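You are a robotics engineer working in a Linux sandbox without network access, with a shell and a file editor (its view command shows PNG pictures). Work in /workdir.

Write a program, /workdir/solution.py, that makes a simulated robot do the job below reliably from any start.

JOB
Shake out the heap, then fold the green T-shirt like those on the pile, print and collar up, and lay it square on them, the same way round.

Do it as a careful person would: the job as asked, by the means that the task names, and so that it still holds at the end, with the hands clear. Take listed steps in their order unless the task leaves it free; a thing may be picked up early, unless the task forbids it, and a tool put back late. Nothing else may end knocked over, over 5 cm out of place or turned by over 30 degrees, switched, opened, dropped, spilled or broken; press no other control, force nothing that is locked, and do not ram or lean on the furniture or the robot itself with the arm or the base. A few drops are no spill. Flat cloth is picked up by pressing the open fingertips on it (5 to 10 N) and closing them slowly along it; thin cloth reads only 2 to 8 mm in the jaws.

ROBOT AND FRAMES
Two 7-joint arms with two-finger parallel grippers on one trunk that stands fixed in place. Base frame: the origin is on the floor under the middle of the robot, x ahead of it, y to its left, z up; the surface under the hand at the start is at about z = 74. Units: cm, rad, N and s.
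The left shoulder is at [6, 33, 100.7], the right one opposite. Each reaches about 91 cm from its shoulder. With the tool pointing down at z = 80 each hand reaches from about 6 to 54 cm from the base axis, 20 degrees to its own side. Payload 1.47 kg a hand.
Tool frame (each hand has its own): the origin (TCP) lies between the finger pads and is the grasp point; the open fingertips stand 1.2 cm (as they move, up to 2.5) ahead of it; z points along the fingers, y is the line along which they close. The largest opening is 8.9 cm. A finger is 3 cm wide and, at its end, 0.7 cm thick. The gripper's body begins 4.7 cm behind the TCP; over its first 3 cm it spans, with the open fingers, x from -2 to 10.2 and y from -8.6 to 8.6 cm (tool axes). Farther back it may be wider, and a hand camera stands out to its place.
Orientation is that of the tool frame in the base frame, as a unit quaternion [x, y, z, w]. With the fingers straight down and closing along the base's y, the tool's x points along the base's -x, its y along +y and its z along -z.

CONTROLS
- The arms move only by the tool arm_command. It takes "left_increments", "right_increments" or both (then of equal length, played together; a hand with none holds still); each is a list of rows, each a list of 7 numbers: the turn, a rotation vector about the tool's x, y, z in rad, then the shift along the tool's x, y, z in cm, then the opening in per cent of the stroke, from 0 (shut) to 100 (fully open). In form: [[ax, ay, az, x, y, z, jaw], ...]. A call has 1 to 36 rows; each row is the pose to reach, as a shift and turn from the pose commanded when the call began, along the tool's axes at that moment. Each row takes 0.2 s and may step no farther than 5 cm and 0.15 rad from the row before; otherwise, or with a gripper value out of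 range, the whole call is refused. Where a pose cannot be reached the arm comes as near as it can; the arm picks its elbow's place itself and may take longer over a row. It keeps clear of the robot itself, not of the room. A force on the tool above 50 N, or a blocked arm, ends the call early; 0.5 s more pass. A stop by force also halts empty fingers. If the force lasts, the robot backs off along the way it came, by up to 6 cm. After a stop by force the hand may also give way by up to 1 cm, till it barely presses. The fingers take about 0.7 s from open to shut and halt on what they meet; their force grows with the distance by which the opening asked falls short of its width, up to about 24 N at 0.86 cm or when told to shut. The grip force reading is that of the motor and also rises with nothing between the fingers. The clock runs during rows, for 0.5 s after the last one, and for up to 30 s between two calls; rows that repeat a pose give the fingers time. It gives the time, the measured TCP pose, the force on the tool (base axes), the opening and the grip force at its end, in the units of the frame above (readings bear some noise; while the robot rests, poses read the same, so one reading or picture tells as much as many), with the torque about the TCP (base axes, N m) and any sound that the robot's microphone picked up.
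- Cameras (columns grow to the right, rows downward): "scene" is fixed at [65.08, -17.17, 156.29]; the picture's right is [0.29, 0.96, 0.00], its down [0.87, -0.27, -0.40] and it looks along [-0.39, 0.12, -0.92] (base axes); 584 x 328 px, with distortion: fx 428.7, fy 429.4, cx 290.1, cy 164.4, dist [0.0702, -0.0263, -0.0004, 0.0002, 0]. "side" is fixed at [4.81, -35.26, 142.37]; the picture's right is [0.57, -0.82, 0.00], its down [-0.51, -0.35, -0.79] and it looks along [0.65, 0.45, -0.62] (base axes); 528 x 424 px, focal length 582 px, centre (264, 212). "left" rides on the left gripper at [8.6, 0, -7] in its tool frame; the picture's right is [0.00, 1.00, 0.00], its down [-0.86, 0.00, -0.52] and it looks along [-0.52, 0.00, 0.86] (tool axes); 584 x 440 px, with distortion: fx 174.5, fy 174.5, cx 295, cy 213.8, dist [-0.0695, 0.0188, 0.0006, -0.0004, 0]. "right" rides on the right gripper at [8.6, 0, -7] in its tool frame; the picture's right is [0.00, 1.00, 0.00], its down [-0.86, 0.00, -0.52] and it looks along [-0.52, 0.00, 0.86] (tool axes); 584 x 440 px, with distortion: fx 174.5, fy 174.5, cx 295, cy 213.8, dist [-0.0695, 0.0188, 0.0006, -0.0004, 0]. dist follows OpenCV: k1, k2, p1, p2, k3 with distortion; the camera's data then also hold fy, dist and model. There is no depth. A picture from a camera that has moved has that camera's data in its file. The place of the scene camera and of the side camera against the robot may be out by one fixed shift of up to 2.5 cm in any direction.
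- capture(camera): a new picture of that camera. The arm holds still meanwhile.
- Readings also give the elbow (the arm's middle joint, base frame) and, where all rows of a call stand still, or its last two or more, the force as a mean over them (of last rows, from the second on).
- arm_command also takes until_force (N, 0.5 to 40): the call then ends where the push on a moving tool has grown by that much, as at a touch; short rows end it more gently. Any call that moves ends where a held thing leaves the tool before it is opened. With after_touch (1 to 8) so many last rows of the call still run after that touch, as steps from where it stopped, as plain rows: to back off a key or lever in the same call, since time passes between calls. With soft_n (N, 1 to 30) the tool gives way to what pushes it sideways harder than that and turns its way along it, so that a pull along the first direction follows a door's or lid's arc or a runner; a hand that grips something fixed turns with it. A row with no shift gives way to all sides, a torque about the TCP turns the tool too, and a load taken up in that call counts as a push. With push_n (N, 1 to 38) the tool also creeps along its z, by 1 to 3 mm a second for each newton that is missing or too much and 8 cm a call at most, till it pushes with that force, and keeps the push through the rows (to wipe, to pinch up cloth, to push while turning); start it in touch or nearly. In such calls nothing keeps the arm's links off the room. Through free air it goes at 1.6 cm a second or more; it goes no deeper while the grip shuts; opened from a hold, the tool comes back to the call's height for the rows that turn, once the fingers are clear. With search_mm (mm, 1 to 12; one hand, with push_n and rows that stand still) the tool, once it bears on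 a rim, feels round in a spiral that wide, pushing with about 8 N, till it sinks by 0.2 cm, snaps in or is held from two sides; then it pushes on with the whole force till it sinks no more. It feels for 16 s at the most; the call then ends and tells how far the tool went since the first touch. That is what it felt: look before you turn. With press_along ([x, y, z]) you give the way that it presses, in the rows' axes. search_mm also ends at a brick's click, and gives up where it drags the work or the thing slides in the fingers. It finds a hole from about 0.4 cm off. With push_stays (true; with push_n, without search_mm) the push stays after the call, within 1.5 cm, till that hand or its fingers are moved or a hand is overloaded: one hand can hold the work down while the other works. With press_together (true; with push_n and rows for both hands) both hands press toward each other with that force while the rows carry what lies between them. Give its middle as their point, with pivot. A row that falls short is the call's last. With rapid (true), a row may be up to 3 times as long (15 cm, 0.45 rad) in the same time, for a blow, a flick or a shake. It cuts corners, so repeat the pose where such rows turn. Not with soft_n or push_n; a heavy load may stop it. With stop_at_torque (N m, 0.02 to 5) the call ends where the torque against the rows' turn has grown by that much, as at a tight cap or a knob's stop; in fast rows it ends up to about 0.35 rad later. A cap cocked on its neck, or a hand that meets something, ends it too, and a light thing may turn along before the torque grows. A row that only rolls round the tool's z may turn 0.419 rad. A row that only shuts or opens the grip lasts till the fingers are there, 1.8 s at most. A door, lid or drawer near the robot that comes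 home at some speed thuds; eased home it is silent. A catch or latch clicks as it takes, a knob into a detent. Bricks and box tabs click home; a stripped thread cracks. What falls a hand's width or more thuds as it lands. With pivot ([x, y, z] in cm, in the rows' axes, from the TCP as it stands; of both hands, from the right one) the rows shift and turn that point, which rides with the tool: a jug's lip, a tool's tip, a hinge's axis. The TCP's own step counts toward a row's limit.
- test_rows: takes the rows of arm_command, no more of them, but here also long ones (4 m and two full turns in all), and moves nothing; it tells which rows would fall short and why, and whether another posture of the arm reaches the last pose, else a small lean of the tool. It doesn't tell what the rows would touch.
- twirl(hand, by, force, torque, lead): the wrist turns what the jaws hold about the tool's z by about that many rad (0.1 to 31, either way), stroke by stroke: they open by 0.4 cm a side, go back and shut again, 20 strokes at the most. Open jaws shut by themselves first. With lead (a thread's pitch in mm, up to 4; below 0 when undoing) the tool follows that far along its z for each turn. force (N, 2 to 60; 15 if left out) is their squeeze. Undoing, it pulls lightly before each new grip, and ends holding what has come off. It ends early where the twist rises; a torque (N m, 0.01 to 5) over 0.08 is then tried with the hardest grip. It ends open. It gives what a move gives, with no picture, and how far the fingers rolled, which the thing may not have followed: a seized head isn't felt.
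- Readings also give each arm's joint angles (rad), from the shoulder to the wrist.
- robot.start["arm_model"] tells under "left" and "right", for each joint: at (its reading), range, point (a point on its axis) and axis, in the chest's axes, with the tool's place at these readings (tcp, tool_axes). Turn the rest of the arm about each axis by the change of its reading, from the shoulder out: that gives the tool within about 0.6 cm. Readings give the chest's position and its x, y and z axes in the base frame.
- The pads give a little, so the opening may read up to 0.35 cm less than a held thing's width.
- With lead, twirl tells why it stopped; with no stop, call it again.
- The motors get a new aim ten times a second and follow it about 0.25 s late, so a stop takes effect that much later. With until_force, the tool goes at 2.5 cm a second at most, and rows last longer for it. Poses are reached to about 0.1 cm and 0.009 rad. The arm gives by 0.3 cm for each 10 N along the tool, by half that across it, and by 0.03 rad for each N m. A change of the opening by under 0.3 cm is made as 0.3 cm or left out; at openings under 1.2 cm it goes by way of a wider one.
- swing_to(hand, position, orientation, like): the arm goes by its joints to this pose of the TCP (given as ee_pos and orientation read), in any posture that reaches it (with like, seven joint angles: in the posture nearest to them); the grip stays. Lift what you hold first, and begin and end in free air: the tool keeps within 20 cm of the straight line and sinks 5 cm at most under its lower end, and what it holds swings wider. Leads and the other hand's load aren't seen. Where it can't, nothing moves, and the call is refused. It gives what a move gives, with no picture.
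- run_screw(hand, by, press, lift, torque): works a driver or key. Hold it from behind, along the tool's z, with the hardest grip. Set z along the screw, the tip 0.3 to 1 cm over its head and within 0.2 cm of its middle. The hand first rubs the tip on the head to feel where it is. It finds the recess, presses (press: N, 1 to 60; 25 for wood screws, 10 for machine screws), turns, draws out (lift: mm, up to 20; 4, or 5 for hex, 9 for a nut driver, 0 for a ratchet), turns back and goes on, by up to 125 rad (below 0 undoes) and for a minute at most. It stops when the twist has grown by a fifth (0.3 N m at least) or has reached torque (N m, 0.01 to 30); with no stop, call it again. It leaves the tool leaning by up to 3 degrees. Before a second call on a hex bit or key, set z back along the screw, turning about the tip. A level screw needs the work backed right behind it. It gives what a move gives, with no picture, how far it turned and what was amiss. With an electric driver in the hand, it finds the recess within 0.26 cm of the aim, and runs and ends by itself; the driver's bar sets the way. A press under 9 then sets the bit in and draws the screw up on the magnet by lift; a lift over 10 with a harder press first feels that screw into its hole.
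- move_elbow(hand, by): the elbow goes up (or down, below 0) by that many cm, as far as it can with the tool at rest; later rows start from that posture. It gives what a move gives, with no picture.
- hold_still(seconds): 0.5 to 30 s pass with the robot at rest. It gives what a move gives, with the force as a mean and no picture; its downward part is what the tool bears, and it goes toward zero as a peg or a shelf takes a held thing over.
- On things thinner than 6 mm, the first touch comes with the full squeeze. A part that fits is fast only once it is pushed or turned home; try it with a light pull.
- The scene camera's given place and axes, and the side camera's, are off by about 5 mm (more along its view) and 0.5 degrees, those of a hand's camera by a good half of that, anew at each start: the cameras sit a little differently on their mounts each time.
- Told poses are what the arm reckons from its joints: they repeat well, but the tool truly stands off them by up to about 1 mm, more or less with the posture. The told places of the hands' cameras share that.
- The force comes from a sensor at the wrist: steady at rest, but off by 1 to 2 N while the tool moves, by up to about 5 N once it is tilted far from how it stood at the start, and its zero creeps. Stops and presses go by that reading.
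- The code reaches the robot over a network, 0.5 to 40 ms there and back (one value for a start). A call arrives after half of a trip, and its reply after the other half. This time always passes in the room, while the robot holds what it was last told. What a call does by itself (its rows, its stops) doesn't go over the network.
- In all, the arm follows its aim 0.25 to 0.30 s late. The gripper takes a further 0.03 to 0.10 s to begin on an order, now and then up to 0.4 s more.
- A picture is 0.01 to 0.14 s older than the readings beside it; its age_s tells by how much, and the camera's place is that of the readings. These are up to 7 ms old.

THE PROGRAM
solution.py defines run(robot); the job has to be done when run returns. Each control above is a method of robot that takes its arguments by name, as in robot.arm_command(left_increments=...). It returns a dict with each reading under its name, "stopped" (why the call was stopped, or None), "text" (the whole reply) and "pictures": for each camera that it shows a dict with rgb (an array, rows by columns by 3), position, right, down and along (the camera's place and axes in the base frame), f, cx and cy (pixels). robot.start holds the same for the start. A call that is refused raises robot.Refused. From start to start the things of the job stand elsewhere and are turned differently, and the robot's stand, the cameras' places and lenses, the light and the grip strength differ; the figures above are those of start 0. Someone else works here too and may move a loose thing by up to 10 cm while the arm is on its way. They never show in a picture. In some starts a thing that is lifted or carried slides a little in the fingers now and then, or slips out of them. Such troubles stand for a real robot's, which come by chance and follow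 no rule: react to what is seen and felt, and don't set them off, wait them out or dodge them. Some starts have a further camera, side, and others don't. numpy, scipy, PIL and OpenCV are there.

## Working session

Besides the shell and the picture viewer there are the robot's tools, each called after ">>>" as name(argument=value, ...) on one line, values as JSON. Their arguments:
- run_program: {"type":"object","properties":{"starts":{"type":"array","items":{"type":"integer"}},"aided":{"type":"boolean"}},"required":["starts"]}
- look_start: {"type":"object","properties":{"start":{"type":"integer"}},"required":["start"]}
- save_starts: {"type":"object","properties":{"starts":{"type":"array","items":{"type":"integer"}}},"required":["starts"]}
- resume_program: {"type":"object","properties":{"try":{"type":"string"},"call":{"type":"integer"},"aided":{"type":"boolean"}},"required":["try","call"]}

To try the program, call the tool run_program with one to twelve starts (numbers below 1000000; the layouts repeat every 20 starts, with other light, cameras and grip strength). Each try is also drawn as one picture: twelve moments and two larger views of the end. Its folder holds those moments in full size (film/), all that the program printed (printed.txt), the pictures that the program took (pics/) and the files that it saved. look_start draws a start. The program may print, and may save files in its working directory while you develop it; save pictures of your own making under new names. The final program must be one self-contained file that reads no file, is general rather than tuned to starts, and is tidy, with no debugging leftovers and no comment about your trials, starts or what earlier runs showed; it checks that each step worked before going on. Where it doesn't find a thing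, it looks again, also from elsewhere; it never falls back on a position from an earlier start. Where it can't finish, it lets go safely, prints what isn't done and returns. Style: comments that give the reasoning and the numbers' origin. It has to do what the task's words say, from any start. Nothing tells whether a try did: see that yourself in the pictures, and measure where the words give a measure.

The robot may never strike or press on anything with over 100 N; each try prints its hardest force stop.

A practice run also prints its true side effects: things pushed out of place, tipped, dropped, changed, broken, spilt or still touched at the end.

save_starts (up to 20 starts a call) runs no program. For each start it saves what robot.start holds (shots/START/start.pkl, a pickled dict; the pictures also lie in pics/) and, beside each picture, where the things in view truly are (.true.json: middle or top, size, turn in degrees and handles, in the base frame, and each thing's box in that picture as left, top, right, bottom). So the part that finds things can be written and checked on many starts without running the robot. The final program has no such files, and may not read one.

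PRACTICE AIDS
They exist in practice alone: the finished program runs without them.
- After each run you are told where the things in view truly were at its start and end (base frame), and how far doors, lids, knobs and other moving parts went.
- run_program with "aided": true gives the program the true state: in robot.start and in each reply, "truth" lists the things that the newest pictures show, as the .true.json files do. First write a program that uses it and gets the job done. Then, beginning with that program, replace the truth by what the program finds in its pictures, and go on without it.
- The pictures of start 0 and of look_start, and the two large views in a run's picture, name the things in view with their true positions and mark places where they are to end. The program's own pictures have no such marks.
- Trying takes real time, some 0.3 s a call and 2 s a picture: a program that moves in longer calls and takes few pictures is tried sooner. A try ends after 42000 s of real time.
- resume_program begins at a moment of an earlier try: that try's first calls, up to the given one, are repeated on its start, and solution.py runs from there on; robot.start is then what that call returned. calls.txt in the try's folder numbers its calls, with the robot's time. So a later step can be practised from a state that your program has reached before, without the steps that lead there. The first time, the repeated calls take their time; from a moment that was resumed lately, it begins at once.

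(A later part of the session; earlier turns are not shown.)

```bash
cd /workdir; cat dev/src/a_head.py dev/src/b_arms.py
```

```text
"""Shake out a crumpled T-shirt, fold it like those on the pile and lay it on them.

Gravity does most of the work:
 1. One hand lifts the heap by a lobe that sticks out (a sleeve); the other takes the
    lowest tip, which is then the opposite corner of the hem.
 2. Laid down by this diagonal, the shirt shows its other sleeve. Laid down by both
    sleeves, it shows both corners of the hem.
 3. Held by these it is shaken out and drawn flat on the table, print up.
 4. Pinched across its middle and lifted, it hangs double; drawn down again, the hem
    half goes under.
 5. Pinched along one side fold and lifted, it is laid on the pile in a zigzag, so
    that both sides and their sleeves go under as well.
Everything is found with the two hand cameras. Lengths are in cm, angles in degrees.
"""
import re

import cv2
import numpy as np
from scipy import ndimage
from scipy.optimize import minimize
from scipy.spatial.transform import Rotation

HANDS = ('left', 'right')
SIDE = {'left': 1, 'right': -1}
OTHER = {'left': 'right', 'right': 'left'}

TABLE = 74.0          # height of the top, from the task
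PILE_TOP = 77.1       # two folded shirts
RIGHT_LIMIT = -46.5   # the tray of bottles stands beyond y = -51; a hand needs 4.5 beside it

# Measures of the shirt, from pictures of it lying flat and of those on the pile.
LENGTH = 64.0         # collar tips to hem
HALF_BODY = 23.5      # middle line to side seam
DIAGONAL = 73.6       # sleeve tip to the opposite corner of the hem
PACK_LENGTH = 36.0    # a folded shirt, collar tips to fold
PACK_WIDTH = 27.8
PILE_MIDDLE = 17.3    # collar tips to the middle of a shirt on the pile


class Trouble(Exception):
    """A step did not have the result that the next one needs."""


def way(angle):
    """Level unit vector at this angle from the base's x."""
    return np.array([np.cos(np.radians(angle)), np.sin(np.radians(angle))])


def heading(vector):
    return float(np.degrees(np.arctan2(vector[1], vector[0])))


def unit(vector):
    return np.asarray(vector, float) / np.linalg.norm(vector)


def nearest(angle, reference, period=360):
    """The equivalent of angle that lies closest to reference."""
    return (angle - reference + period / 2) % period - period / 2 + reference


# ---------------------------------------------------------------- arms

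FINGERS_DOWN = Rotation.from_quat([0, 1, 0, 0])


def at(place=(), z=None, yaw=None, lean=None, jaw=None):
    """A hand's aim: x, y, z, yaw, lean toward x and y, opening. What is left out stays.

    At yaw 0 the fingers close along y and the camera is on the robot's side.
    """
    aim = np.full(7, np.nan)
    aim[:len(place)] = place
    for index, value in ((2, z), (3, yaw), (slice(4, 6), lean), (6, jaw)):
        if value is not None:
            aim[index] = value
    return aim


def both(**aim):
    return {hand: at(**aim) for hand in HANDS}


def abreast(middle, facing, span, z, yaws=(90, -90), **leg):
    """Both hands side by side, span apart, across the direction facing."""
    return dict({hand: at(np.add(middle, way(facing + 90) * SIDE[hand] * span / 2), z,
                          facing + yaw, (0, 0)) for hand, yaw in zip(HANDS, yaws)}, **leg)


def shoulder(hand):
    return np.array([6, 33 * SIDE[hand], 100.7])


def stretch(hand, place, fingers):
    """Distance from the shoulder to the wrist joint; the arm is straight at about 63.

    From the arm model: the joint lies 24.7 behind the TCP and 7.6 off the tool's axis.
    """
    wrist = place - shoulder(hand) - 24.7 * fingers
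    along = np.sum(wrist * fingers, axis=-1)
    return np.hypot(along, np.linalg.norm(wrist - along[..., None] * fingers, axis=-1) - 7.6)


def tilt(lean):
    """The rotation that swings hanging fingers toward lean."""
    lean = np.radians(lean)
    return Rotation.from_rotvec(np.stack([lean[..., 1], -lean[..., 0], 0 * lean[..., 0]], -1))


def orientation(hand, aim):
    """The tool's rotation; it leans further from the shoulder where the reach needs that."""
    outward = unit((aim[:3] - shoulder(hand))[:2])
    tilts = tilt(aim[4:6] + np.arange(0, 125, 0.5)[:, None] * outward)
    need = stretch(hand, aim[:3], tilts.apply([0, 0, -1]))
    least = int(np.argmax(need <= max(62.5, need.min() + 0.7)))
    return tilts[least] * Rotation.from_euler('z', aim[3], degrees=True) * FINGERS_DOWN


def pinch_aim(hand, place, yaw, level, opening):
    """The aim that sets both open fingertips on a surface of this level around place.

    For reach the hand leans only about the closing line, which keeps both tips level.
    """
    outward = way(yaw) * np.sign(way(yaw) @ (place - shoulder(hand)[:2]))
    leans = np.arange(46)[:, None] * outward
    need = stretch(hand, np.r_[place, level + 2.5], tilt(leans).apply([0, 0, -1]))
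    lean = leans[int(np.argmax(need <= max(62, need.min())))]
    aim = at(place, level + 2.5, yaw, lean, opening)
    across, _, fingers = orientation(hand, aim).as_matrix().T
    # The tips swing on an arc: their distance from the TCP was felt on the table.
    tips = fingers * np.interp(opening, [0, 3, 5, 7, 8.9], [2.47, 2.54, 2.35, 1.9, 1.24])
    # A leaning finger, 3 wide, touches with its lower corner.
    corner = -across * np.clip(6 * across[2], -1, 1) * 1.5
    aim[:2] -= (tips + corner / 2)[:2]
    aim[2] = level - tips[2] + 1.5 * abs(across[2])
    return aim


class Arms:
    """Moves the hands to absolute aims, by way of the robot's relative rows."""

    def __init__(self, robot):
        self.robot = robot
        self.last = robot.start
        self.aim = {hand: np.zeros(7) for hand in HANDS}
        for hand in HANDS:
            shut = self.last[hand + '_grip_force'] > 8
            self.aim[hand][6] = 0 if shut else self.width(hand)
            self.settle(hand)

    def pose(self, hand):
        return (np.array(self.last[hand + '_ee_pos'], float),
                Rotation.from_quat(self.last[hand + '_orientation']))

    def place(self, hand):
        return self.aim[hand][:3].copy()

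    def width(self, hand):
        return self.last[hand + '_grip_width']

    def holds(self, hand):
        """A layer of cloth reads 0.12 in the shut jaws, empty jaws read 0."""
        return self.aim[hand][6] == 0 and self.width(hand) > 0.08

    def check_hold(self, *hands):
        for hand in hands:
            if not self.holds(hand):
                raise Trouble(f'the {hand} hand has lost the shirt')

    def settle(self, hand):
        """Take the measured pose as the aim."""
        place, rotation = self.pose(hand)
        fingers = rotation.apply([0, 0, 1])
        lean = way(heading(fingers)) * np.degrees(np.arccos(min(1, -fingers[2])))
        yaw = (tilt(lean).inv() * rotation * FINGERS_DOWN.inv()).as_rotvec(degrees=True)[2]
        self.aim[hand][:6] = [*place, nearest(yaw, self.aim[hand][3]), *lean]

    def track(self, legs, step, turn):
        """Cut the legs into rows of {hand: (aim, rotation)}, at most step and turn (rad) apart."""
        hands = [hand for hand in HANDS if any(hand in leg for leg in legs)]
        now, rows = {hand: self.aim[hand] for hand in hands}, []
        for leg in legs:
            goal = {hand: leg.get(hand, at()) for hand in hands}
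            goal = {hand: np.where(np.isnan(aim), now[hand], aim) for hand, aim in goal.items()}
            for count in range(leg.get('rows', 1), 200):
                part = np.arange(count + 1)[:, None] / count
                if leg.get('ease'):
                    part = 0.3 * part + 0.7 * part ** 2 * (3 - 2 * part)
                aims = {hand: now[hand] + part * (goal[hand] - now[hand]) for hand in hands}
                steps = np.vstack([np.diff(each, axis=0) for each in aims.values()])
                if (np.linalg.norm(steps[:, :3], axis=1).max() > leg.get('step', step) + 1e-6
                        or np.abs(steps[:, 3]).max() > np.degrees(turn)):
                    continue
                turns = {hand: [orientation(hand, aim) for aim in aims[hand]] for hand in hands}
                if all((a.inv() * b).magnitude() <= turn
                       for each in turns.values() for a, b in zip(each, each[1:])):
                    break
            rows += [{hand: (aims[hand][i], turns[hand][i]) for hand in hands}
                     for i in range(1, count + 1)]
            now = goal
        return rows

    def move(self, *legs, step=10, push=None):
        """Go through the legs: dicts of an aim for each hand, and rows, step or ease."""
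        options = {'push_n': push} if push else {'rapid': True}
        track = self.track(legs, step, 0.14 if push else 0.37)
        while track:
            # Calls stay short, so that a slip is noticed before the shirt is carried far.
            part = track[:int(np.ceil(len(track) / np.ceil(len(track) / 16)))]
            rows = {}
            for hand in part[0]:
                place, rotation = self.pose(hand)
                rows[hand + '_increments'] = [
                    [*(rotation.inv() * turn).as_rotvec().tolist(),
                     *rotation.inv().apply(aim[:3] - place).tolist(),
                     float(np.clip(aim[6] / 8.9 * 100, 0, 100))]
                    for aim, turn in (row[hand] for row in part)]
            self.last = self.robot.arm_command(**rows, **options)
            short = re.search(r'out of reach.*?row (\d+)', self.last['text'])
            done = min(int(short.group(1)), len(part)) if short else len(part)
            miss = 0
            for hand, (aim, _) in part[done - 1].items():
                self.aim[hand] = aim.copy()
                miss = max(miss, np.linalg.norm(self.pose(hand)[0] - aim[:3]))
                if push:
                    self.aim[hand][:3] = self.pose(hand)[0]
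            if self.last['stopped'] or (short and miss > 2.5):
                for hand, (aim, _) in part[0].items():
                    self.aim[hand][3] = (self.aim[hand][3] + aim[3]) / 2
                    self.settle(hand)
                raise Trouble(self.last['stopped'] or 'a hand fell short of its aim')
            track = track[done:]

    def jaws(self, hands, opening, rows, wait=0, push=None):
        """Open or shut at an even pace, after wait rows at rest.

        Rows that change only the opening each wait for the fingers; a wiggle of
        0.7 degrees makes them plain rows of 0.2 s.
        """
        legs = [{hand: at() for hand in hands}] * wait
        for i in range(1, rows + 1):
            legs.append({hand: at(yaw=self.aim[hand][3] + 0.7 * (i % 2),
                                  jaw=np.interp(i, [0, rows], [self.aim[hand][6], opening]))
                         for hand in hands})
        if opening > 0:
            self.move(*legs)
            return
        self.move(*legs, push=push)
        if any(self.width(hand) > 1.5 for hand in hands):     # the gripper was slow to begin
            self.move(dict({hand: at() for hand in hands}, rows=2))

    def release(self, hands, away=(0, 0), opening=3.5):
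        """Open a little, so that the fingers do not spread the cloth, and draw them out."""
        def leg(shift, up, **more):
            return dict({hand: at(self.place(hand) + [*shift, up], jaw=opening)
                         for hand in hands}, **more)
        self.move(leg((0, 0), 0.3, rows=2), leg(away, 3, rows=2), leg(away, 12))

    def untwist(self, hand):
        """Bring a twisted arm back to elbow up and wrist straight, which has most range."""
        joints = self.last[hand + '_joint angles']
        if abs(joints[2]) < 0.6 and abs(joints[4]) < 1.2:
            return
        aim = self.aim[hand]
        bearing = heading(aim[:2] - shoulder(hand)[:2])
        like = [np.radians(-SIDE[hand] * bearing), -0.2, 0, 1.7, 0, 1.6,
                np.radians(SIDE[hand] * (aim[3] - bearing) - 180)]
        try:
            self.last = self.robot.swing_to(
                hand=hand, position=aim[:3].tolist(), like=[float(q) for q in like],
                orientation=orientation(hand, aim).as_quat().tolist())
        except self.robot.Refused:
            pass    # the arm still works as it is, with less range
```

```bash
cd /workdir; cat dev/src/c_sight.py
```

```text
# ---------------------------------------------------------------- sight

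CELLS = 4                             # per cm, in a plan of the table
CORNER = np.array([20.0, -56.0])      # a plan covers the top from here to (96, 50)
GRID = np.stack(np.meshgrid(np.arange(76 * CELLS), np.arange(106 * CELLS), indexing='ij'),
                -1) / CELLS + CORNER


def sample(layer, places):
    """Values of a plan's layer at these places on the table."""
    cells = np.moveaxis((np.asarray(places) - CORNER) * CELLS, -1, 0)
    return ndimage.map_coordinates(layer, cells, output=float, order=1)


def largest(mask):
    labels, count = ndimage.label(mask)
    return labels == 1 + np.argmax(np.bincount(labels.ravel())[1:]) if count else mask


def shrink(mask, by):
    return ndimage.distance_transform_edt(mask) > by * CELLS


class Frame:
    """Where a shirt lies: the point between its collar tips, and the way its collar faces."""

    def __init__(self, x, y, facing):
        self.origin, self.facing = np.array([x, y]), facing

    def point(self, down, left):
        """The place so far toward the hem, and so far to the left when facing like the collar."""
        return (self.origin - np.multiply.outer(down, way(self.facing))
                + np.multiply.outer(left, way(self.facing + 90)))

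    def measure(self, places):
        """The inverse of point."""
        offset = np.asarray(places) - self.origin
        return -offset @ way(self.facing), offset @ way(self.facing + 90)


class Picture:
    """A hand camera's picture, its geometry, and which of its pixels are green cloth."""

    def __init__(self, data, cast=None):
        self.eye = np.array(data['position'], float)
        self.axes = np.array([data['right'], data['down'], data['along']], float)
        self.focal = np.array([data['f'], data.get('fy', data['f'])])
        self.centre = np.array([data['cx'], data['cy']])
        self.dist = np.array(data.get('dist', [0] * 5), float)
        # The offset of 4 keeps the grain of dark pixels out of the colour ratios.
        rgb = cv2.GaussianBlur(data['rgb'].astype(np.float32), (0, 0), 0.7) + 4
        self.red = rgb[..., 0]
        ratios = np.log(rgb[..., 1:2] / rgb[..., ::2])
        # The hand's own fingers and body fill a wedge at the picture's foot.
        rows, columns = np.indices(self.red.shape)
        self.clear = rows < 226 + 0.75 * np.maximum(np.abs(columns - self.centre[0]) - 115, 0)
        if cast is None:      # the grey table shows this camera's colour cast
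            table = self.flatten(np.dstack([ratios, self.clear]), TABLE)[20:280, 40:380]
            table = table[table[..., 2] > 0.99, :2]
            cast = np.median(table[table[:, 0] < np.percentile(table[:, 0], 10) + 0.15], axis=0)
        self.cast = cast
        # Against the table, the cloth's log(green/red) is up by 0.3 to 0.4 and its
        # log(green/blue) by 0.15; half of the first is the edge.
        over_red, over_blue = np.moveaxis(ratios - cast, -1, 0)
        self.green = (over_red > 0.16) & (over_blue > 0.03)

    def pixels(self, points):
        """Where these points show; those far outside the lens's field go off the picture."""
        x, y, depth = np.moveaxis((points - self.eye) @ self.axes.T, -1, 0)
        x, y = x / np.maximum(depth, 0.1), y / np.maximum(depth, 0.1)
        k1, k2, p1, p2, k3 = self.dist
        r2 = np.minimum(x * x + y * y, 1e3)
        gain = 1 + r2 * (k1 + r2 * (k2 + r2 * k3))
        seen = np.stack([x * gain + 2 * p1 * x * y + p2 * (r2 + 2 * x * x),
                         y * gain + 2 * p2 * x * y + p1 * (r2 + 2 * y * y)], -1)
        return np.where(r2[..., None] < 6.5, seen * self.focal + self.centre, -1e3)

    def rays(self, pixels):
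        level = ((pixels - self.centre) / self.focal).reshape(-1, 1, 2)
        level = cv2.undistortPoints(level, np.eye(3), self.dist).reshape(-1, 2)
        rays = np.c_[level, np.ones(len(level))] @ self.axes
        return rays / np.linalg.norm(rays, axis=1, keepdims=True)

    def flatten(self, image, level):
        """The image laid onto the plane at this level, as a plan."""
        pixels = self.pixels(np.dstack([GRID, np.full(GRID.shape[:2], level)]))
        return cv2.remap(image.astype(np.float32), pixels.astype(np.float32), None,
                         cv2.INTER_LINEAR)

    def shows_pile(self, pile, places):
        """Whether the lines of sight to these points pass through the pile.

        The box is 1.5 wider than a folded shirt all round and 2 more at the collar,
        as the lower shirt lies a little off.
        """
        hit = np.zeros(places.shape[:-1], bool)
        drop = np.minimum(places[..., 2:] - self.eye[2], -1e-6)
        for level in np.linspace(TABLE, PILE_TOP + 0.4, 5):
            down, left = pile.measure(
                self.eye[:2] + (places[..., :2] - self.eye[:2]) * (level - self.eye[2]) / drop)
            hit |= (down > -3.5) & (down < PACK_LENGTH + 1) & (np.abs(left) < PACK_WIDTH / 2 + 1.5)
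        return hit

    def lowest_ray(self, pile):
        """The line of sight to the lowest tip of the hanging shirt, seen from its side."""
        rows, columns = np.nonzero(ndimage.binary_opening(self.green))
        if len(rows) < 300:
            raise Trouble('the hanging shirt is not in view')
        rays = self.rays(np.c_[columns, rows])
        free = ~self.shows_pile(pile, self.eye + rays)
        mask = np.zeros_like(self.green)
        mask[rows[free], columns[free]] = True
        rays = rays[largest(mask)[rows, columns]]
        if len(rays) < 300:
            raise Trouble('the hanging shirt is not in view')
        return unit(rays[rays[:, 2] < rays[:, 2].min() + 0.012].mean(axis=0))


def print_pattern():
    """Points (down, left) around the print, and how much ink they carry, less the mean.

    Measured on the pile: a hop cone above one bold and one faint line of text.
    """
    down, left = np.meshgrid(np.arange(12.5, 33.5, 0.25), np.arange(-10, 10.1, 0.25), indexing='ij')
    cone = np.interp(down, [15.2, 16.7, 16.9, 20, 23, 26.1], [2.2, 2.3, 3.5, 3.6, 2, 0.3], -1, -1)
    ink = (np.abs(left) < cone) + (np.abs(left) < 7.8) * (
        1.0 * (np.abs(down - 28.7) < 1.5) + 0.5 * (np.abs(down - 31.75) < 0.95))
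    ink = ndimage.gaussian_filter(ink, 1.6)[::2, ::2].ravel()
    return down[::2, ::2].ravel(), left[::2, ::2].ravel(), unit(ink - ink.mean())


PRINT = print_pattern()
PRINT_MIDDLE = 24.5       # collar tips to the centre of the ink


class Plan:
    """The table from above, put together from pictures: where cloth lies, and ink.

    With pile, what the pile hides counts as unseen. A tall heap looks larger than it
    is from any one side, so with tall only what all pictures show as cloth counts.
    """

    def __init__(self, pictures, level, pile=None, tall=False):
        points = np.dstack([GRID, np.full(GRID.shape[:2], level)])
        greens, inks, weights = [], [], []
        for picture in pictures:
            green, red, clear = np.moveaxis(picture.flatten(
                np.dstack([picture.green, picture.red, picture.clear]), level), -1, 0)
            seen = clear > 0.99
            if pile is not None:
                seen &= ~picture.shows_pile(pile, points)
            cloth = seen & (green > 0.5)
            # Ink is three to four times as red as the cloth; lit creases reach 1.6.
            shade = np.median(red[cloth]) if cloth.any() else 255
            greens.append(green)
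            inks.append(np.clip((red / shade - 1.5) / 1.7, 0, 1))
            weights.append(seen / np.sum((points - picture.eye) ** 2, axis=-1) ** 2)
        greens, weights = np.array(greens), np.array(weights)
        self.seen = weights.sum(axis=0) > 0
        share = weights / (weights.sum(axis=0) + 1e-30)
        green = np.where(share > 0, greens, 1).min(axis=0) if tall else (share * greens).sum(axis=0)
        self.cloth = ndimage.binary_fill_holes(ndimage.binary_opening(self.seen & (green > 0.5)))
        self.ink = (share * inks).sum(axis=0) * shrink(self.cloth, 0.6)
        self.shirt = largest(self.cloth)
        self.anywhere = ((share > 0) & (greens > 0.5)).any(axis=0)

    def find_print(self, near=None):
        """The frame of the shirt whose print shows best, or None; near limits the search."""
        density = ndimage.gaussian_filter(self.ink, 5 * CELLS)
        if near is not None:
            density *= np.linalg.norm(GRID - near.point(PRINT_MIDDLE, 0), axis=-1) < 13
        middle = GRID.reshape(-1, 2)[np.argmax(density)]

        def frame(fit):
            return Frame(*(fit[:2] + way(fit[2]) * PRINT_MIDDLE), fit[2])

        def misfit(fit):
            ink = sample(self.ink, frame(fit).point(*PRINT[:2]))
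            return -(ink @ PRINT[2]) / (np.linalg.norm(ink - ink.mean()) + 1e-6)

        turns = np.arange(-180, 180, 8) if near is None else near.facing + np.arange(-32, 33, 8)
        guess = min((np.r_[middle + way(turn) * shift, turn] for turn in turns
                     for shift in (-1.5, 0, 1.5)), key=misfit)
        best = minimize(misfit, guess, method='Nelder-Mead', options={
            'initial_simplex': guess + np.vstack([np.zeros(3), np.diag([1, 1, 5])]), 'xatol': 0.02})
        self.match = -best.fun
        return frame(best.x) if self.match > 0.75 else None    # a flat print gives over 0.9

    def farthest(self, direction, among=True):
        """The shirt's outermost point in this direction."""
        places = GRID[self.shirt & among]
        if len(places) == 0:
            raise Trouble('the shirt is not where it was laid')
        reach = places @ unit(direction)
        return places[reach > reach.max() - 0.4].mean(axis=0)

    def edge(self, start, direction, limit):
        """How far the shirt goes on from start, or None where its end is not seen."""
        steps = np.arange(0, limit, 0.1)
        places = start + steps[:, None] * direction
        end = int(np.argmax(sample(self.shirt, places) < 0.5))
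        beyond = places[end] + 0.5 * direction
        return steps[end] if end and sample(self.seen, [beyond])[0] > 0.99 else None

    def lobes(self):
        """Tips that stick out of the shirt's bulk, with their inward direction, best first."""
        if self.shirt.sum() < 100 * CELLS ** 2:
            raise Trouble('the shirt is not in view')
        # What is tall shows larger, so this centre lies under the bulk.
        moments = cv2.moments(cv2.convexHull(GRID[largest(self.anywhere)].astype(np.float32)))
        centre = np.array([moments['m10'], moments['m01']]) / moments['m00']
        places, found = GRID[self.shirt], []
        reach = np.linalg.norm(places - centre, axis=1)
        while len(found) < 8 and reach.max() > 0:
            tip = places[np.argmax(reach)]
            near = np.linalg.norm(places - tip, axis=1) < 8
            tip = places[near & (reach > reach.max() - 0.4)].mean(axis=0)
            found.append((tip, unit(places[near].mean(axis=0) - tip + 1e-6)))
            reach[near] = 0
        return found

    def shift_in(self, closer, place, radius):
        """How far the outline around place lies off in a closer plan; None if it has changed."""
        near = closer.seen & self.seen & (np.linalg.norm(GRID - place, axis=-1) < radius)
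        places, now = GRID[near][::3], closer.cloth[near][::3]
        if len(places) < 100:
            return np.zeros(2)
        shifts = np.mgrid[-2.5:2.6:0.25, -2.5:2.6:0.25].reshape(2, -1).T
        known = sample(self.seen, places - shifts[:, None])
        wrong = np.abs(sample(self.cloth, places - shifts[:, None]) - now) * known
        wrong = wrong.sum(axis=1) / known.sum(axis=1)
        # Along a straight edge any shift fits, so the smaller one is preferred.
        best = np.argmin(wrong + 0.004 * np.sum(shifts ** 2, axis=1))
        return shifts[best] if wrong[best] < 0.12 else None
```

```bash
cd /workdir; cat dev/src/d_job.py
```

```text
# ---------------------------------------------------------------- the job

class Job:
    def __init__(self, robot):
        self.robot = robot
        self.arms = Arms(robot)
        self.casts = {}
        self.pile = None

    # ------------------------------------------------------------ looking

    def picture(self, hand):
        picture = Picture(self.robot.capture(camera=hand)['pictures'][hand], self.casts.get(hand))
        self.casts[hand] = picture.cast
        return picture

    def look(self, hands=HANDS, x=38, y=-12):
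        """Pictures from 50 above the table, the hands 40 apart around (x, y).

        The yaws keep the last joints off their stops and overlap the two views.
        """
        self.arms.move({hand: at((x, y + 20 * SIDE[hand]), 120, {'left': 10, 'right': -35}[hand],
                                 (8, 0), 8.9) for hand in hands}, step=12)
        for hand in hands:
            self.arms.untwist(hand)
        return [self.picture(hand) for hand in hands]

    def survey(self, hands=HANDS, x=38, level=TABLE + 0.4):
        """A plan of the shirt; the pile is found anew, as it may have been moved."""
        pictures = self.look(hands, x)
        if 'left' in hands:
            self.pile = Plan(pictures[:1], PILE_TOP).find_print(self.pile) or self.pile
        return Plan(pictures, level, self.pile)

    def find_pile(self):
        for x, y in ((38, -12), (52, 0), (46, -22)):
            pictures = self.look(x=x, y=y)
            self.pile = Plan(pictures, PILE_TOP).find_print()
            if self.pile:
                return
        raise Trouble('the pile was not found')

    def middle_line(self):
        """The y on which to lay the shirt: its body beside the pile, its sleeve off the tray."""
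        edge = self.pile.point([0, PACK_LENGTH], -PACK_WIDTH / 2)[:, 1].min()
        return float(np.clip(edge - HALF_BODY - 3, -15, -11))

    # ------------------------------------------------------------ taking hold

    def pinch(self, plan, targets, level=TABLE + 0.2, hover=9, radius=10, opening=5):
        """Pinch up the cloth at {hand: (place, yaw)}. Returns the places, None if it failed.

        From above each place a closer picture corrects it, or shows that the shirt has moved.
        """
        arms = self.arms

        def above(height):
            return {hand: pinch_aim(hand, place, yaw, level, opening) + np.eye(7)[2] * height
                    for hand, (place, yaw) in targets.items()}

        arms.move(above(hover), step=12)
        for hand, (place, yaw) in list(targets.items()):
            shift = plan.shift_in(Plan([self.picture(hand)], level + 0.2, self.pile), place, radius)
            if shift is None:
                return None
            place = place + shift
            targets[hand] = (np.array([place[0], max(place[1], RIGHT_LIMIT)]), yaw)
        arms.move(dict(above(2), rows=2), above(0.6))
        arms.jaws(list(targets), 0, rows=4, wait=3, push=7)    # the task asks for 5 to 10 N
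        if all(arms.holds(hand) for hand in targets):
            return {hand: place for hand, (place, _) in targets.items()}
        arms.release(list(targets))
        return None

    def pinch_tip(self, plan, hand, tip, inward, **how):
        """One finger beyond a tip and one on the cloth, so that the very tip is held."""
        yaw = nearest(heading(inward) - 90, 105 * SIDE[hand], 180)
        return self.pinch(plan, {hand: (tip + 2.1 * inward, yaw)}, **how)

    def take_lobe(self):
        """Pinch the part that sticks out of the heap furthest; returns the hand that has it."""
        for attempt in range(5):
            pictures = self.look()
            rough = Plan(pictures, TABLE + 1, self.pile, tall=True)
            if rough.shirt.any():       # from both its sides, its height does not widen it
                x, y = GRID[rough.shirt].mean(axis=0)
                pictures = self.look(x=np.clip(x + 9, 38, 68), y=np.clip(y, -20, 4))
            plan = Plan(pictures, TABLE + 1, self.pile, tall=True)
            choices = [(hand, *lobe) for lobe in plan.lobes() for hand in HANDS
                       if np.linalg.norm(lobe[0] - shoulder(hand)[:2]) < 76
                       and lobe[0][0] > 25 and lobe[0][1] > RIGHT_LIMIT - 2]
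            if not choices:
                raise Trouble('no part of the shirt is within reach')
            hand, tip, inward = choices[attempt // 3 % len(choices)]
            # The other hand makes room.
            self.arms.move({OTHER[hand]: at((38, -12 - 24 * SIDE[hand]), 120)}, step=12)
            if self.pinch_tip(plan, hand, tip, inward, level=TABLE + 0.8, hover=15, radius=6):
                return hand
        raise Trouble('the heap could not be pinched')

    def take_lowest(self, holder):
        """Hang the shirt from holder and take its lowest tip. Returns the span between them.

        The other hand comes from the side, nearly level, with its camera below it: the
        tip then shows against the room, and the fingers close across the cloth.
        """
        arms, taker, side = self.arms, OTHER[holder], SIDE[holder]
        top = np.array([50, -4 + 10 * side, 165])      # 91 above the table: the arm's full reach
        bearing = 100 * side
        ahead = np.r_[way(bearing) * np.sin(np.radians(75)), -np.cos(np.radians(75))]
        aside = np.r_[way(bearing - 90 * side), 0]

        def facing(tip, back, out=0.0):
            return at(tip - back * ahead + out * aside, None, bearing - 360 * side,
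                      way(bearing) * 75, 8.9)

        tip = np.r_[top[:2], 84]
        if arms.place(holder)[2] < 100:
            arms.move({holder: at(z=104), taker: at(yaw=-110 * side)})
        arms.move({holder: at(top, None, 90 * side, (0, 0)), taker: facing(tip, 27, 7), 'ease': True},
                  {holder: at(), 'rows': 3}, step=12)
        for _ in range(3):
            arms.check_hold(holder)
            # A first line of sight, cut with the upright plane under the holding hand.
            picture = self.picture(taker)
            eye, ray = picture.eye, picture.lowest_ray(self.pile)
            tip = eye + ray * ((top - eye)[:2] @ way(bearing)) / (ray[:2] @ way(bearing))
            for back, out in ((15, -5), (9, 3)):       # closer ones, each cut with the one before
                tip[2] = max(tip[2], 80.5)
                arms.move({taker: facing(tip + [0, 0, 1.6], back, out), 'rows': 3})
                picture = self.picture(taker)
                old_eye, old_ray = eye, ray
                eye, ray = picture.eye, picture.lowest_ray(self.pile)
                depth = np.linalg.lstsq(np.c_[ray, -old_ray], old_eye - eye, rcond=None)[0][0]
                expected = (tip - eye) @ ray
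                tip = eye + ray * np.clip(depth, expected - 0.5 * back, expected + 0.5 * back)
            span = np.linalg.norm(tip - top)
            # 1.6 above the tip it fills the 3 wide fingers; the camera must clear the table.
            arms.move({taker: facing(np.r_[tip[:2], max(tip[2] + 1.6, 84)], -0.3), 'rows': 3})
            arms.jaws([taker], 0, rows=4)
            if arms.holds(taker):
                return span
            arms.move({taker: at(jaw=8.9), 'rows': 2}, {taker: facing(tip + [0, 0, 2], 25, 7), 'rows': 6})
        raise Trouble('the lowest tip of the shirt could not be taken')

    # ------------------------------------------------------------ spreading

    def lay_diagonal(self, holder):
        """Lay the shirt down by its diagonal; returns the hand that stays on and the other's place.

        The lowest point is always an end of a diagonal, so if the first hold was not at a
        corner, the second is, and the hands change roles.
        """
        arms = self.arms
        for attempt in range(4):
            span, taker, side = self.take_lowest(holder), OTHER[holder], SIDE[holder]
            yaws = (90, -270) if holder == 'left' else (270, -90)
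            # Its own weight stretches the hanging shirt by 3; it is laid without that.
            middle = np.array([40, -10.0])
            arms.move({holder: at((46, -4 + 26 * side), 146),
                       taker: at((46, -4 - 10 * side), 104, lean=way(100 * side) * 55)},
                      abreast(middle, 10, span - 3, 122, yaws), dict(both(), rows=2))
            arms.check_hold(*HANDS)
            if span > DIAGONAL or attempt == 3:
                break
            arms.move({holder: at(jaw=8.9), 'rows': 3})
            holder = taker
        # Drawn 10 degrees to the left, the trailing part stays off the pile.
        end = abreast(middle + 35 * way(10), 10, span - 3, 80, yaws)
        end['left'][2] = 83     # this one ends over the pile
        arms.move(abreast(middle + 8 * way(10), 10, span - 3, 113, yaws), end, step=7)
        arms.check_hold(*HANDS)
        place = arms.place(taker)[:2]
        arms.release([taker], opening=4)
        return holder, place

    def take_sleeves(self, holder, change_sides=False):
        """From one hand's hold, get a sleeve tip into each hand.

        Laid by its diagonal the shirt trails a sleeve: its tip lies 36 behind that line
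        and 50 from the hand that has the other sleeve. Toward the hem corner it tapers.
        """
        arms = self.arms
        for _ in range(4):
            holder, loose = self.lay_diagonal(holder)
            taker, held = OTHER[holder], arms.place(holder)[:2]
            along = unit(loose - held)
            behind = np.array([-along[1], along[0]]) * -SIDE[holder]
            for _ in range(3):
                plan = self.survey([taker])
                off_line = (GRID - held) @ behind
                strip = plan.shirt & (np.abs((GRID - loose) @ along + 13) < 2)
                tapers = not strip.any() or off_line[strip].max() < 24
                outward = unit(behind + (along if tapers else -along))
                tip = plan.farthest(outward, off_line > 24)
                if tapers and not change_sides:
                    if self.pinch_tip(plan, taker, tip, -outward):
                        return
                    continue
                # The trailing sleeve is the better hold for the hand that stayed on.
                if arms.holds(holder):
                    arms.release([holder], opening=4)
                    self.look([holder])
                if self.pinch_tip(plan, holder, tip, -outward):
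                    change_sides = change_sides and not tapers
                    break
            else:
                raise Trouble('the trailing sleeve could not be pinched')
        raise Trouble('the sleeves were not found')

    def lay_by_sleeves(self):
        """With the tips 56 apart (they span 71) the body hangs straight and lands hem first."""
        arms, y = self.arms, self.middle_line() + 1
        arms.move(both(z=91), abreast((36, y), 0, 56, 130, ease=True), dict(both(), rows=2))
        arms.check_hold(*HANDS)
        arms.move(abreast((44, y), 0, 56, 121), abreast((80, y), 0, 56, 80), step=8)
        arms.check_hold(*HANDS)
        arms.release(HANDS)

    def take_hem(self):
        """Pinch both corners of the hem, which lies toward the robot; returns their distance."""
        for _ in range(3):
            plan = self.survey()
            near = GRID[..., 0] < plan.farthest((-1, 0))[0] + 20
            left, right = (plan.farthest((-1, SIDE[hand]), near) for hand in HANDS)
            width, facing = np.linalg.norm(left - right), heading(left - right) - 90
            hem = np.linspace(left, right, 12)[1:-1]
            if not (36 < width < 53 and sample(plan.shirt, hem + 4 * way(facing)).mean() > 0.85
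                    and sample(plan.shirt, hem - 4 * way(facing)).mean() < 0.15):
                raise Trouble('the hem does not lie open')
            places = self.pinch(plan, {
                hand: (corner + HEM_INSET * (way(facing) - SIDE[hand] * way(facing + 90)),
                       facing + 90 * SIDE[hand]) for hand, corner in zip(HANDS, (left, right))})
            if places:
                return np.linalg.norm(places['left'] - places['right'])
        raise Trouble('the corners of the hem could not be pinched')

    def shake_and_spread(self, span):
        """Shake the shirt out by its hem and draw it flat, collar toward the robot.

        The top is hardly deeper than the shirt is long, so the collar is first let down
        at the near edge (x = 23) and then drawn on by a few cm, which keeps it taut.
        """
        arms, y = self.arms, self.middle_line()
        span = max(span + 1, 42.5)

        def hold(x, z, **leg):
            return abreast((x, y), 0, span, z, **leg)

        arms.move(hold(48, 104), hold(44, 144, ease=True), step=12)
        arms.check_hold(*HANDS)
        arms.move(*[hold(44, z, step=13) for z in (154, 154, 142, 142) * 2],
                  hold(SPREAD_X, 142, ease=True, rows=4), hold(SPREAD_X, 142, rows=2))
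        arms.check_hold(*HANDS)
        arms.move(hold(SPREAD_X + 1, 131), hold(83, 81), hold(86, 78), step=8)
        arms.check_hold(*HANDS)
        arms.release(HANDS)

    # ------------------------------------------------------------ folding

    def take_middle(self):
        """Pinch both sides of the flat shirt at its cross fold; returns their distance."""
        for _ in range(3):
            plan = self.survey()
            shirt = plan.find_print()
            if shirt is None:
                raise FaceDown(plan)
            targets, middle = {}, shirt.point(PACK_LENGTH, 0)
            facing = nearest(shirt.facing + 180, 0)
            for hand in HANDS:
                outward = way(facing + 90) * SIDE[hand]
                side = plan.edge(middle, outward, 30) or HALF_BODY
                if side < 18 or abs(facing) > 30:
                    raise Trouble('the shirt does not lie flat')
                targets[hand] = (middle + outward * (min(side, 26) - 2.2), facing + 90 * SIDE[hand])
            places = self.pinch(plan, targets)
            if places:
                return np.linalg.norm(places['left'] - places['right'])
        raise Trouble('the sides of the shirt could not be pinched')

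    def fold_hem_under(self, span):
        """Lift the shirt till both halves hang free, and draw it down away from the robot."""
        arms, y = self.arms, self.middle_line()
        span = max(span, 41.5) + TUCK_TAUT     # taut, or the fold would sag
        start = (arms.place('left') + arms.place('right'))[:2] / 2

        def hold(x, z, **leg):
            return abreast((x, y), 0, span, z, **leg)

        arms.move(hold(start[0] - 6, 98), hold(start[0] - 14, TUCK_HIGH),
                  hold(TUCK_X, TUCK_HIGH, ease=True), hold(TUCK_X, TUCK_HIGH, rows=2), step=8)
        arms.check_hold(*HANDS)
        arms.move(hold(TUCK_X + 2, 112), hold(62, 82), hold(68, 77.5), step=6)
        arms.check_hold(*HANDS)
        arms.release(HANDS, away=(1, 0), opening=3)

    def take_side(self):
        """Pinch the halved shirt on its side fold, the one toward the pile.

        Returns the packet's length and how far below the collar each hand holds it.
        """
        for attempt in range(3):
            plan = self.survey(level=TABLE + 0.8)
            shirt = plan.find_print()
            if shirt is None or abs(nearest(shirt.facing, 180) - 180) > 30:
                raise Trouble('the halved shirt does not show its print')
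            ends = [plan.edge(shirt.point(20, left), -way(shirt.facing), 25)
                    for left in (-PACK_WIDTH / 2, 0, PACK_WIDTH / 2)]
            if None in ends or max(abs(20 + end - PACK_LENGTH) for end in ends) > 3.5:
                raise Trouble('the cross fold is out of place')
            fold = 20 + ends[0]
            # The left hand must catch the end of the hem, which lies hidden below.
            downs = {'left': min(2 * fold - LENGTH + HEM_BITE, fold - 26), 'right': fold - 2}
            facing = nearest(shirt.facing, 180)
            if self.pinch(plan, {hand: (shirt.point(downs[hand], -PACK_WIDTH / 2), yaw)
                                 for hand, yaw in zip(HANDS, (facing, facing - 180))},
                          level=TABLE + 0.7, opening=SIDE_OPENING):
                return 20 + np.mean(ends), downs, shirt
        raise Trouble('the side fold could not be pinched')

    def lay_on_pile(self, length, downs, shirt):
        """Hang the shirt from its side fold, turn it like the pile and lay it in a zigzag.

        The far side hangs lowest. It is laid first, going left; at the pile's left edge
        the hands turn back, which makes that fold, and draw the front over it. The near
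        side, hanging behind the front, is drawn under it on the way to the right edge.
        """
        arms, pile = self.arms, self.pile
        span = downs['right'] - downs['left'] + SIDE_TAUT
        grip = (downs['left'] + downs['right']) / 2
        edge = pile.point(PILE_MIDDLE + grip - length / 2, -PACK_WIDTH / 2)
        leftward = way(pile.facing + 90)

        def carry(middle, facing, z, **leg):
            return dict({hand: at(middle + way(facing) * SIDE[hand] * span / 2, z, yaw, (0, 0))
                         for hand, yaw in zip(HANDS, (facing, facing - 180))}, **leg)

        def over(across, height, leans, **leg):
            """Fingertips so far left of the pile's right edge and above its top."""
            aims = carry(edge + across * leftward, pile.facing, PILE_TOP + height, **leg)
            for hand, lean in zip(HANDS, leans):
                aims[hand][:3] += 2.5 * np.r_[-leftward * way(lean)[1], way(lean)[0]]
                aims[hand][4:6] = leftward * lean
            return aims

        facing = nearest(shirt.facing, 180)
        start, goal = shirt.point(grip, 0), edge - 10 * leftward
        arms.move(carry(shirt.point(grip, 2 - PACK_WIDTH / 2), facing, 84), carry(start, facing, 126), step=9)
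        arms.check_hold(*HANDS)
        arms.move(*[carry(start + (goal - start) * part, facing + (pile.facing - facing) * part,
                          126 + 6 * min(1, 3 * part)) for part in np.linspace(0.1, 1, 10)],
                  over(ZIG[0][0] - 6, 52, (0, 35), ease=True), over(ZIG[0][0] - 6, 52, (0, 35), rows=3), step=9)
        arms.check_hold(*HANDS)
        # The right arm gets to the pile's left edge only with its fingers pointing there.
        arms.move(over(*ZIG[0], (0, 45)), over(*ZIG[1], (0, 60)), step=5)
        arms.check_hold(*HANDS)
        arms.move(over(*ZIG[2], (0, 60)), over(*ZIG[3], (ROLL / 2, ROLL)), over(*ZIG[4], (ROLL, ROLL)), step=4)
        arms.check_hold(*HANDS)
        arms.release(HANDS, away=-leftward * ROLL / 15, opening=2.5)

    def spread(self, holder, change_sides=False):
        self.take_sleeves(holder, change_sides)
        self.lay_by_sleeves()
        self.shake_and_spread(self.take_hem())

    def fold(self):
        self.fold_hem_under(self.take_middle())
        self.lay_on_pile(*self.take_side())


class FaceDown(Trouble):
    pass


HEM_INSET, SPREAD_X, TUCK_TAUT, TUCK_HIGH, TUCK_X = 1.7, 20, 1.5, 116, 24
HEM_BITE, SIDE_OPENING, SIDE_TAUT, ROLL = 1.0, 5, 0.5, 30
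ZIG = [(4, 48), (27.6, 26), (24.6, 19), (3, 4), (2, 1.7)]


def run(robot):
    job = Job(robot)
    job.find_pile()
    job.spread(job.take_lobe())
    job.fold()
    job.look()
```

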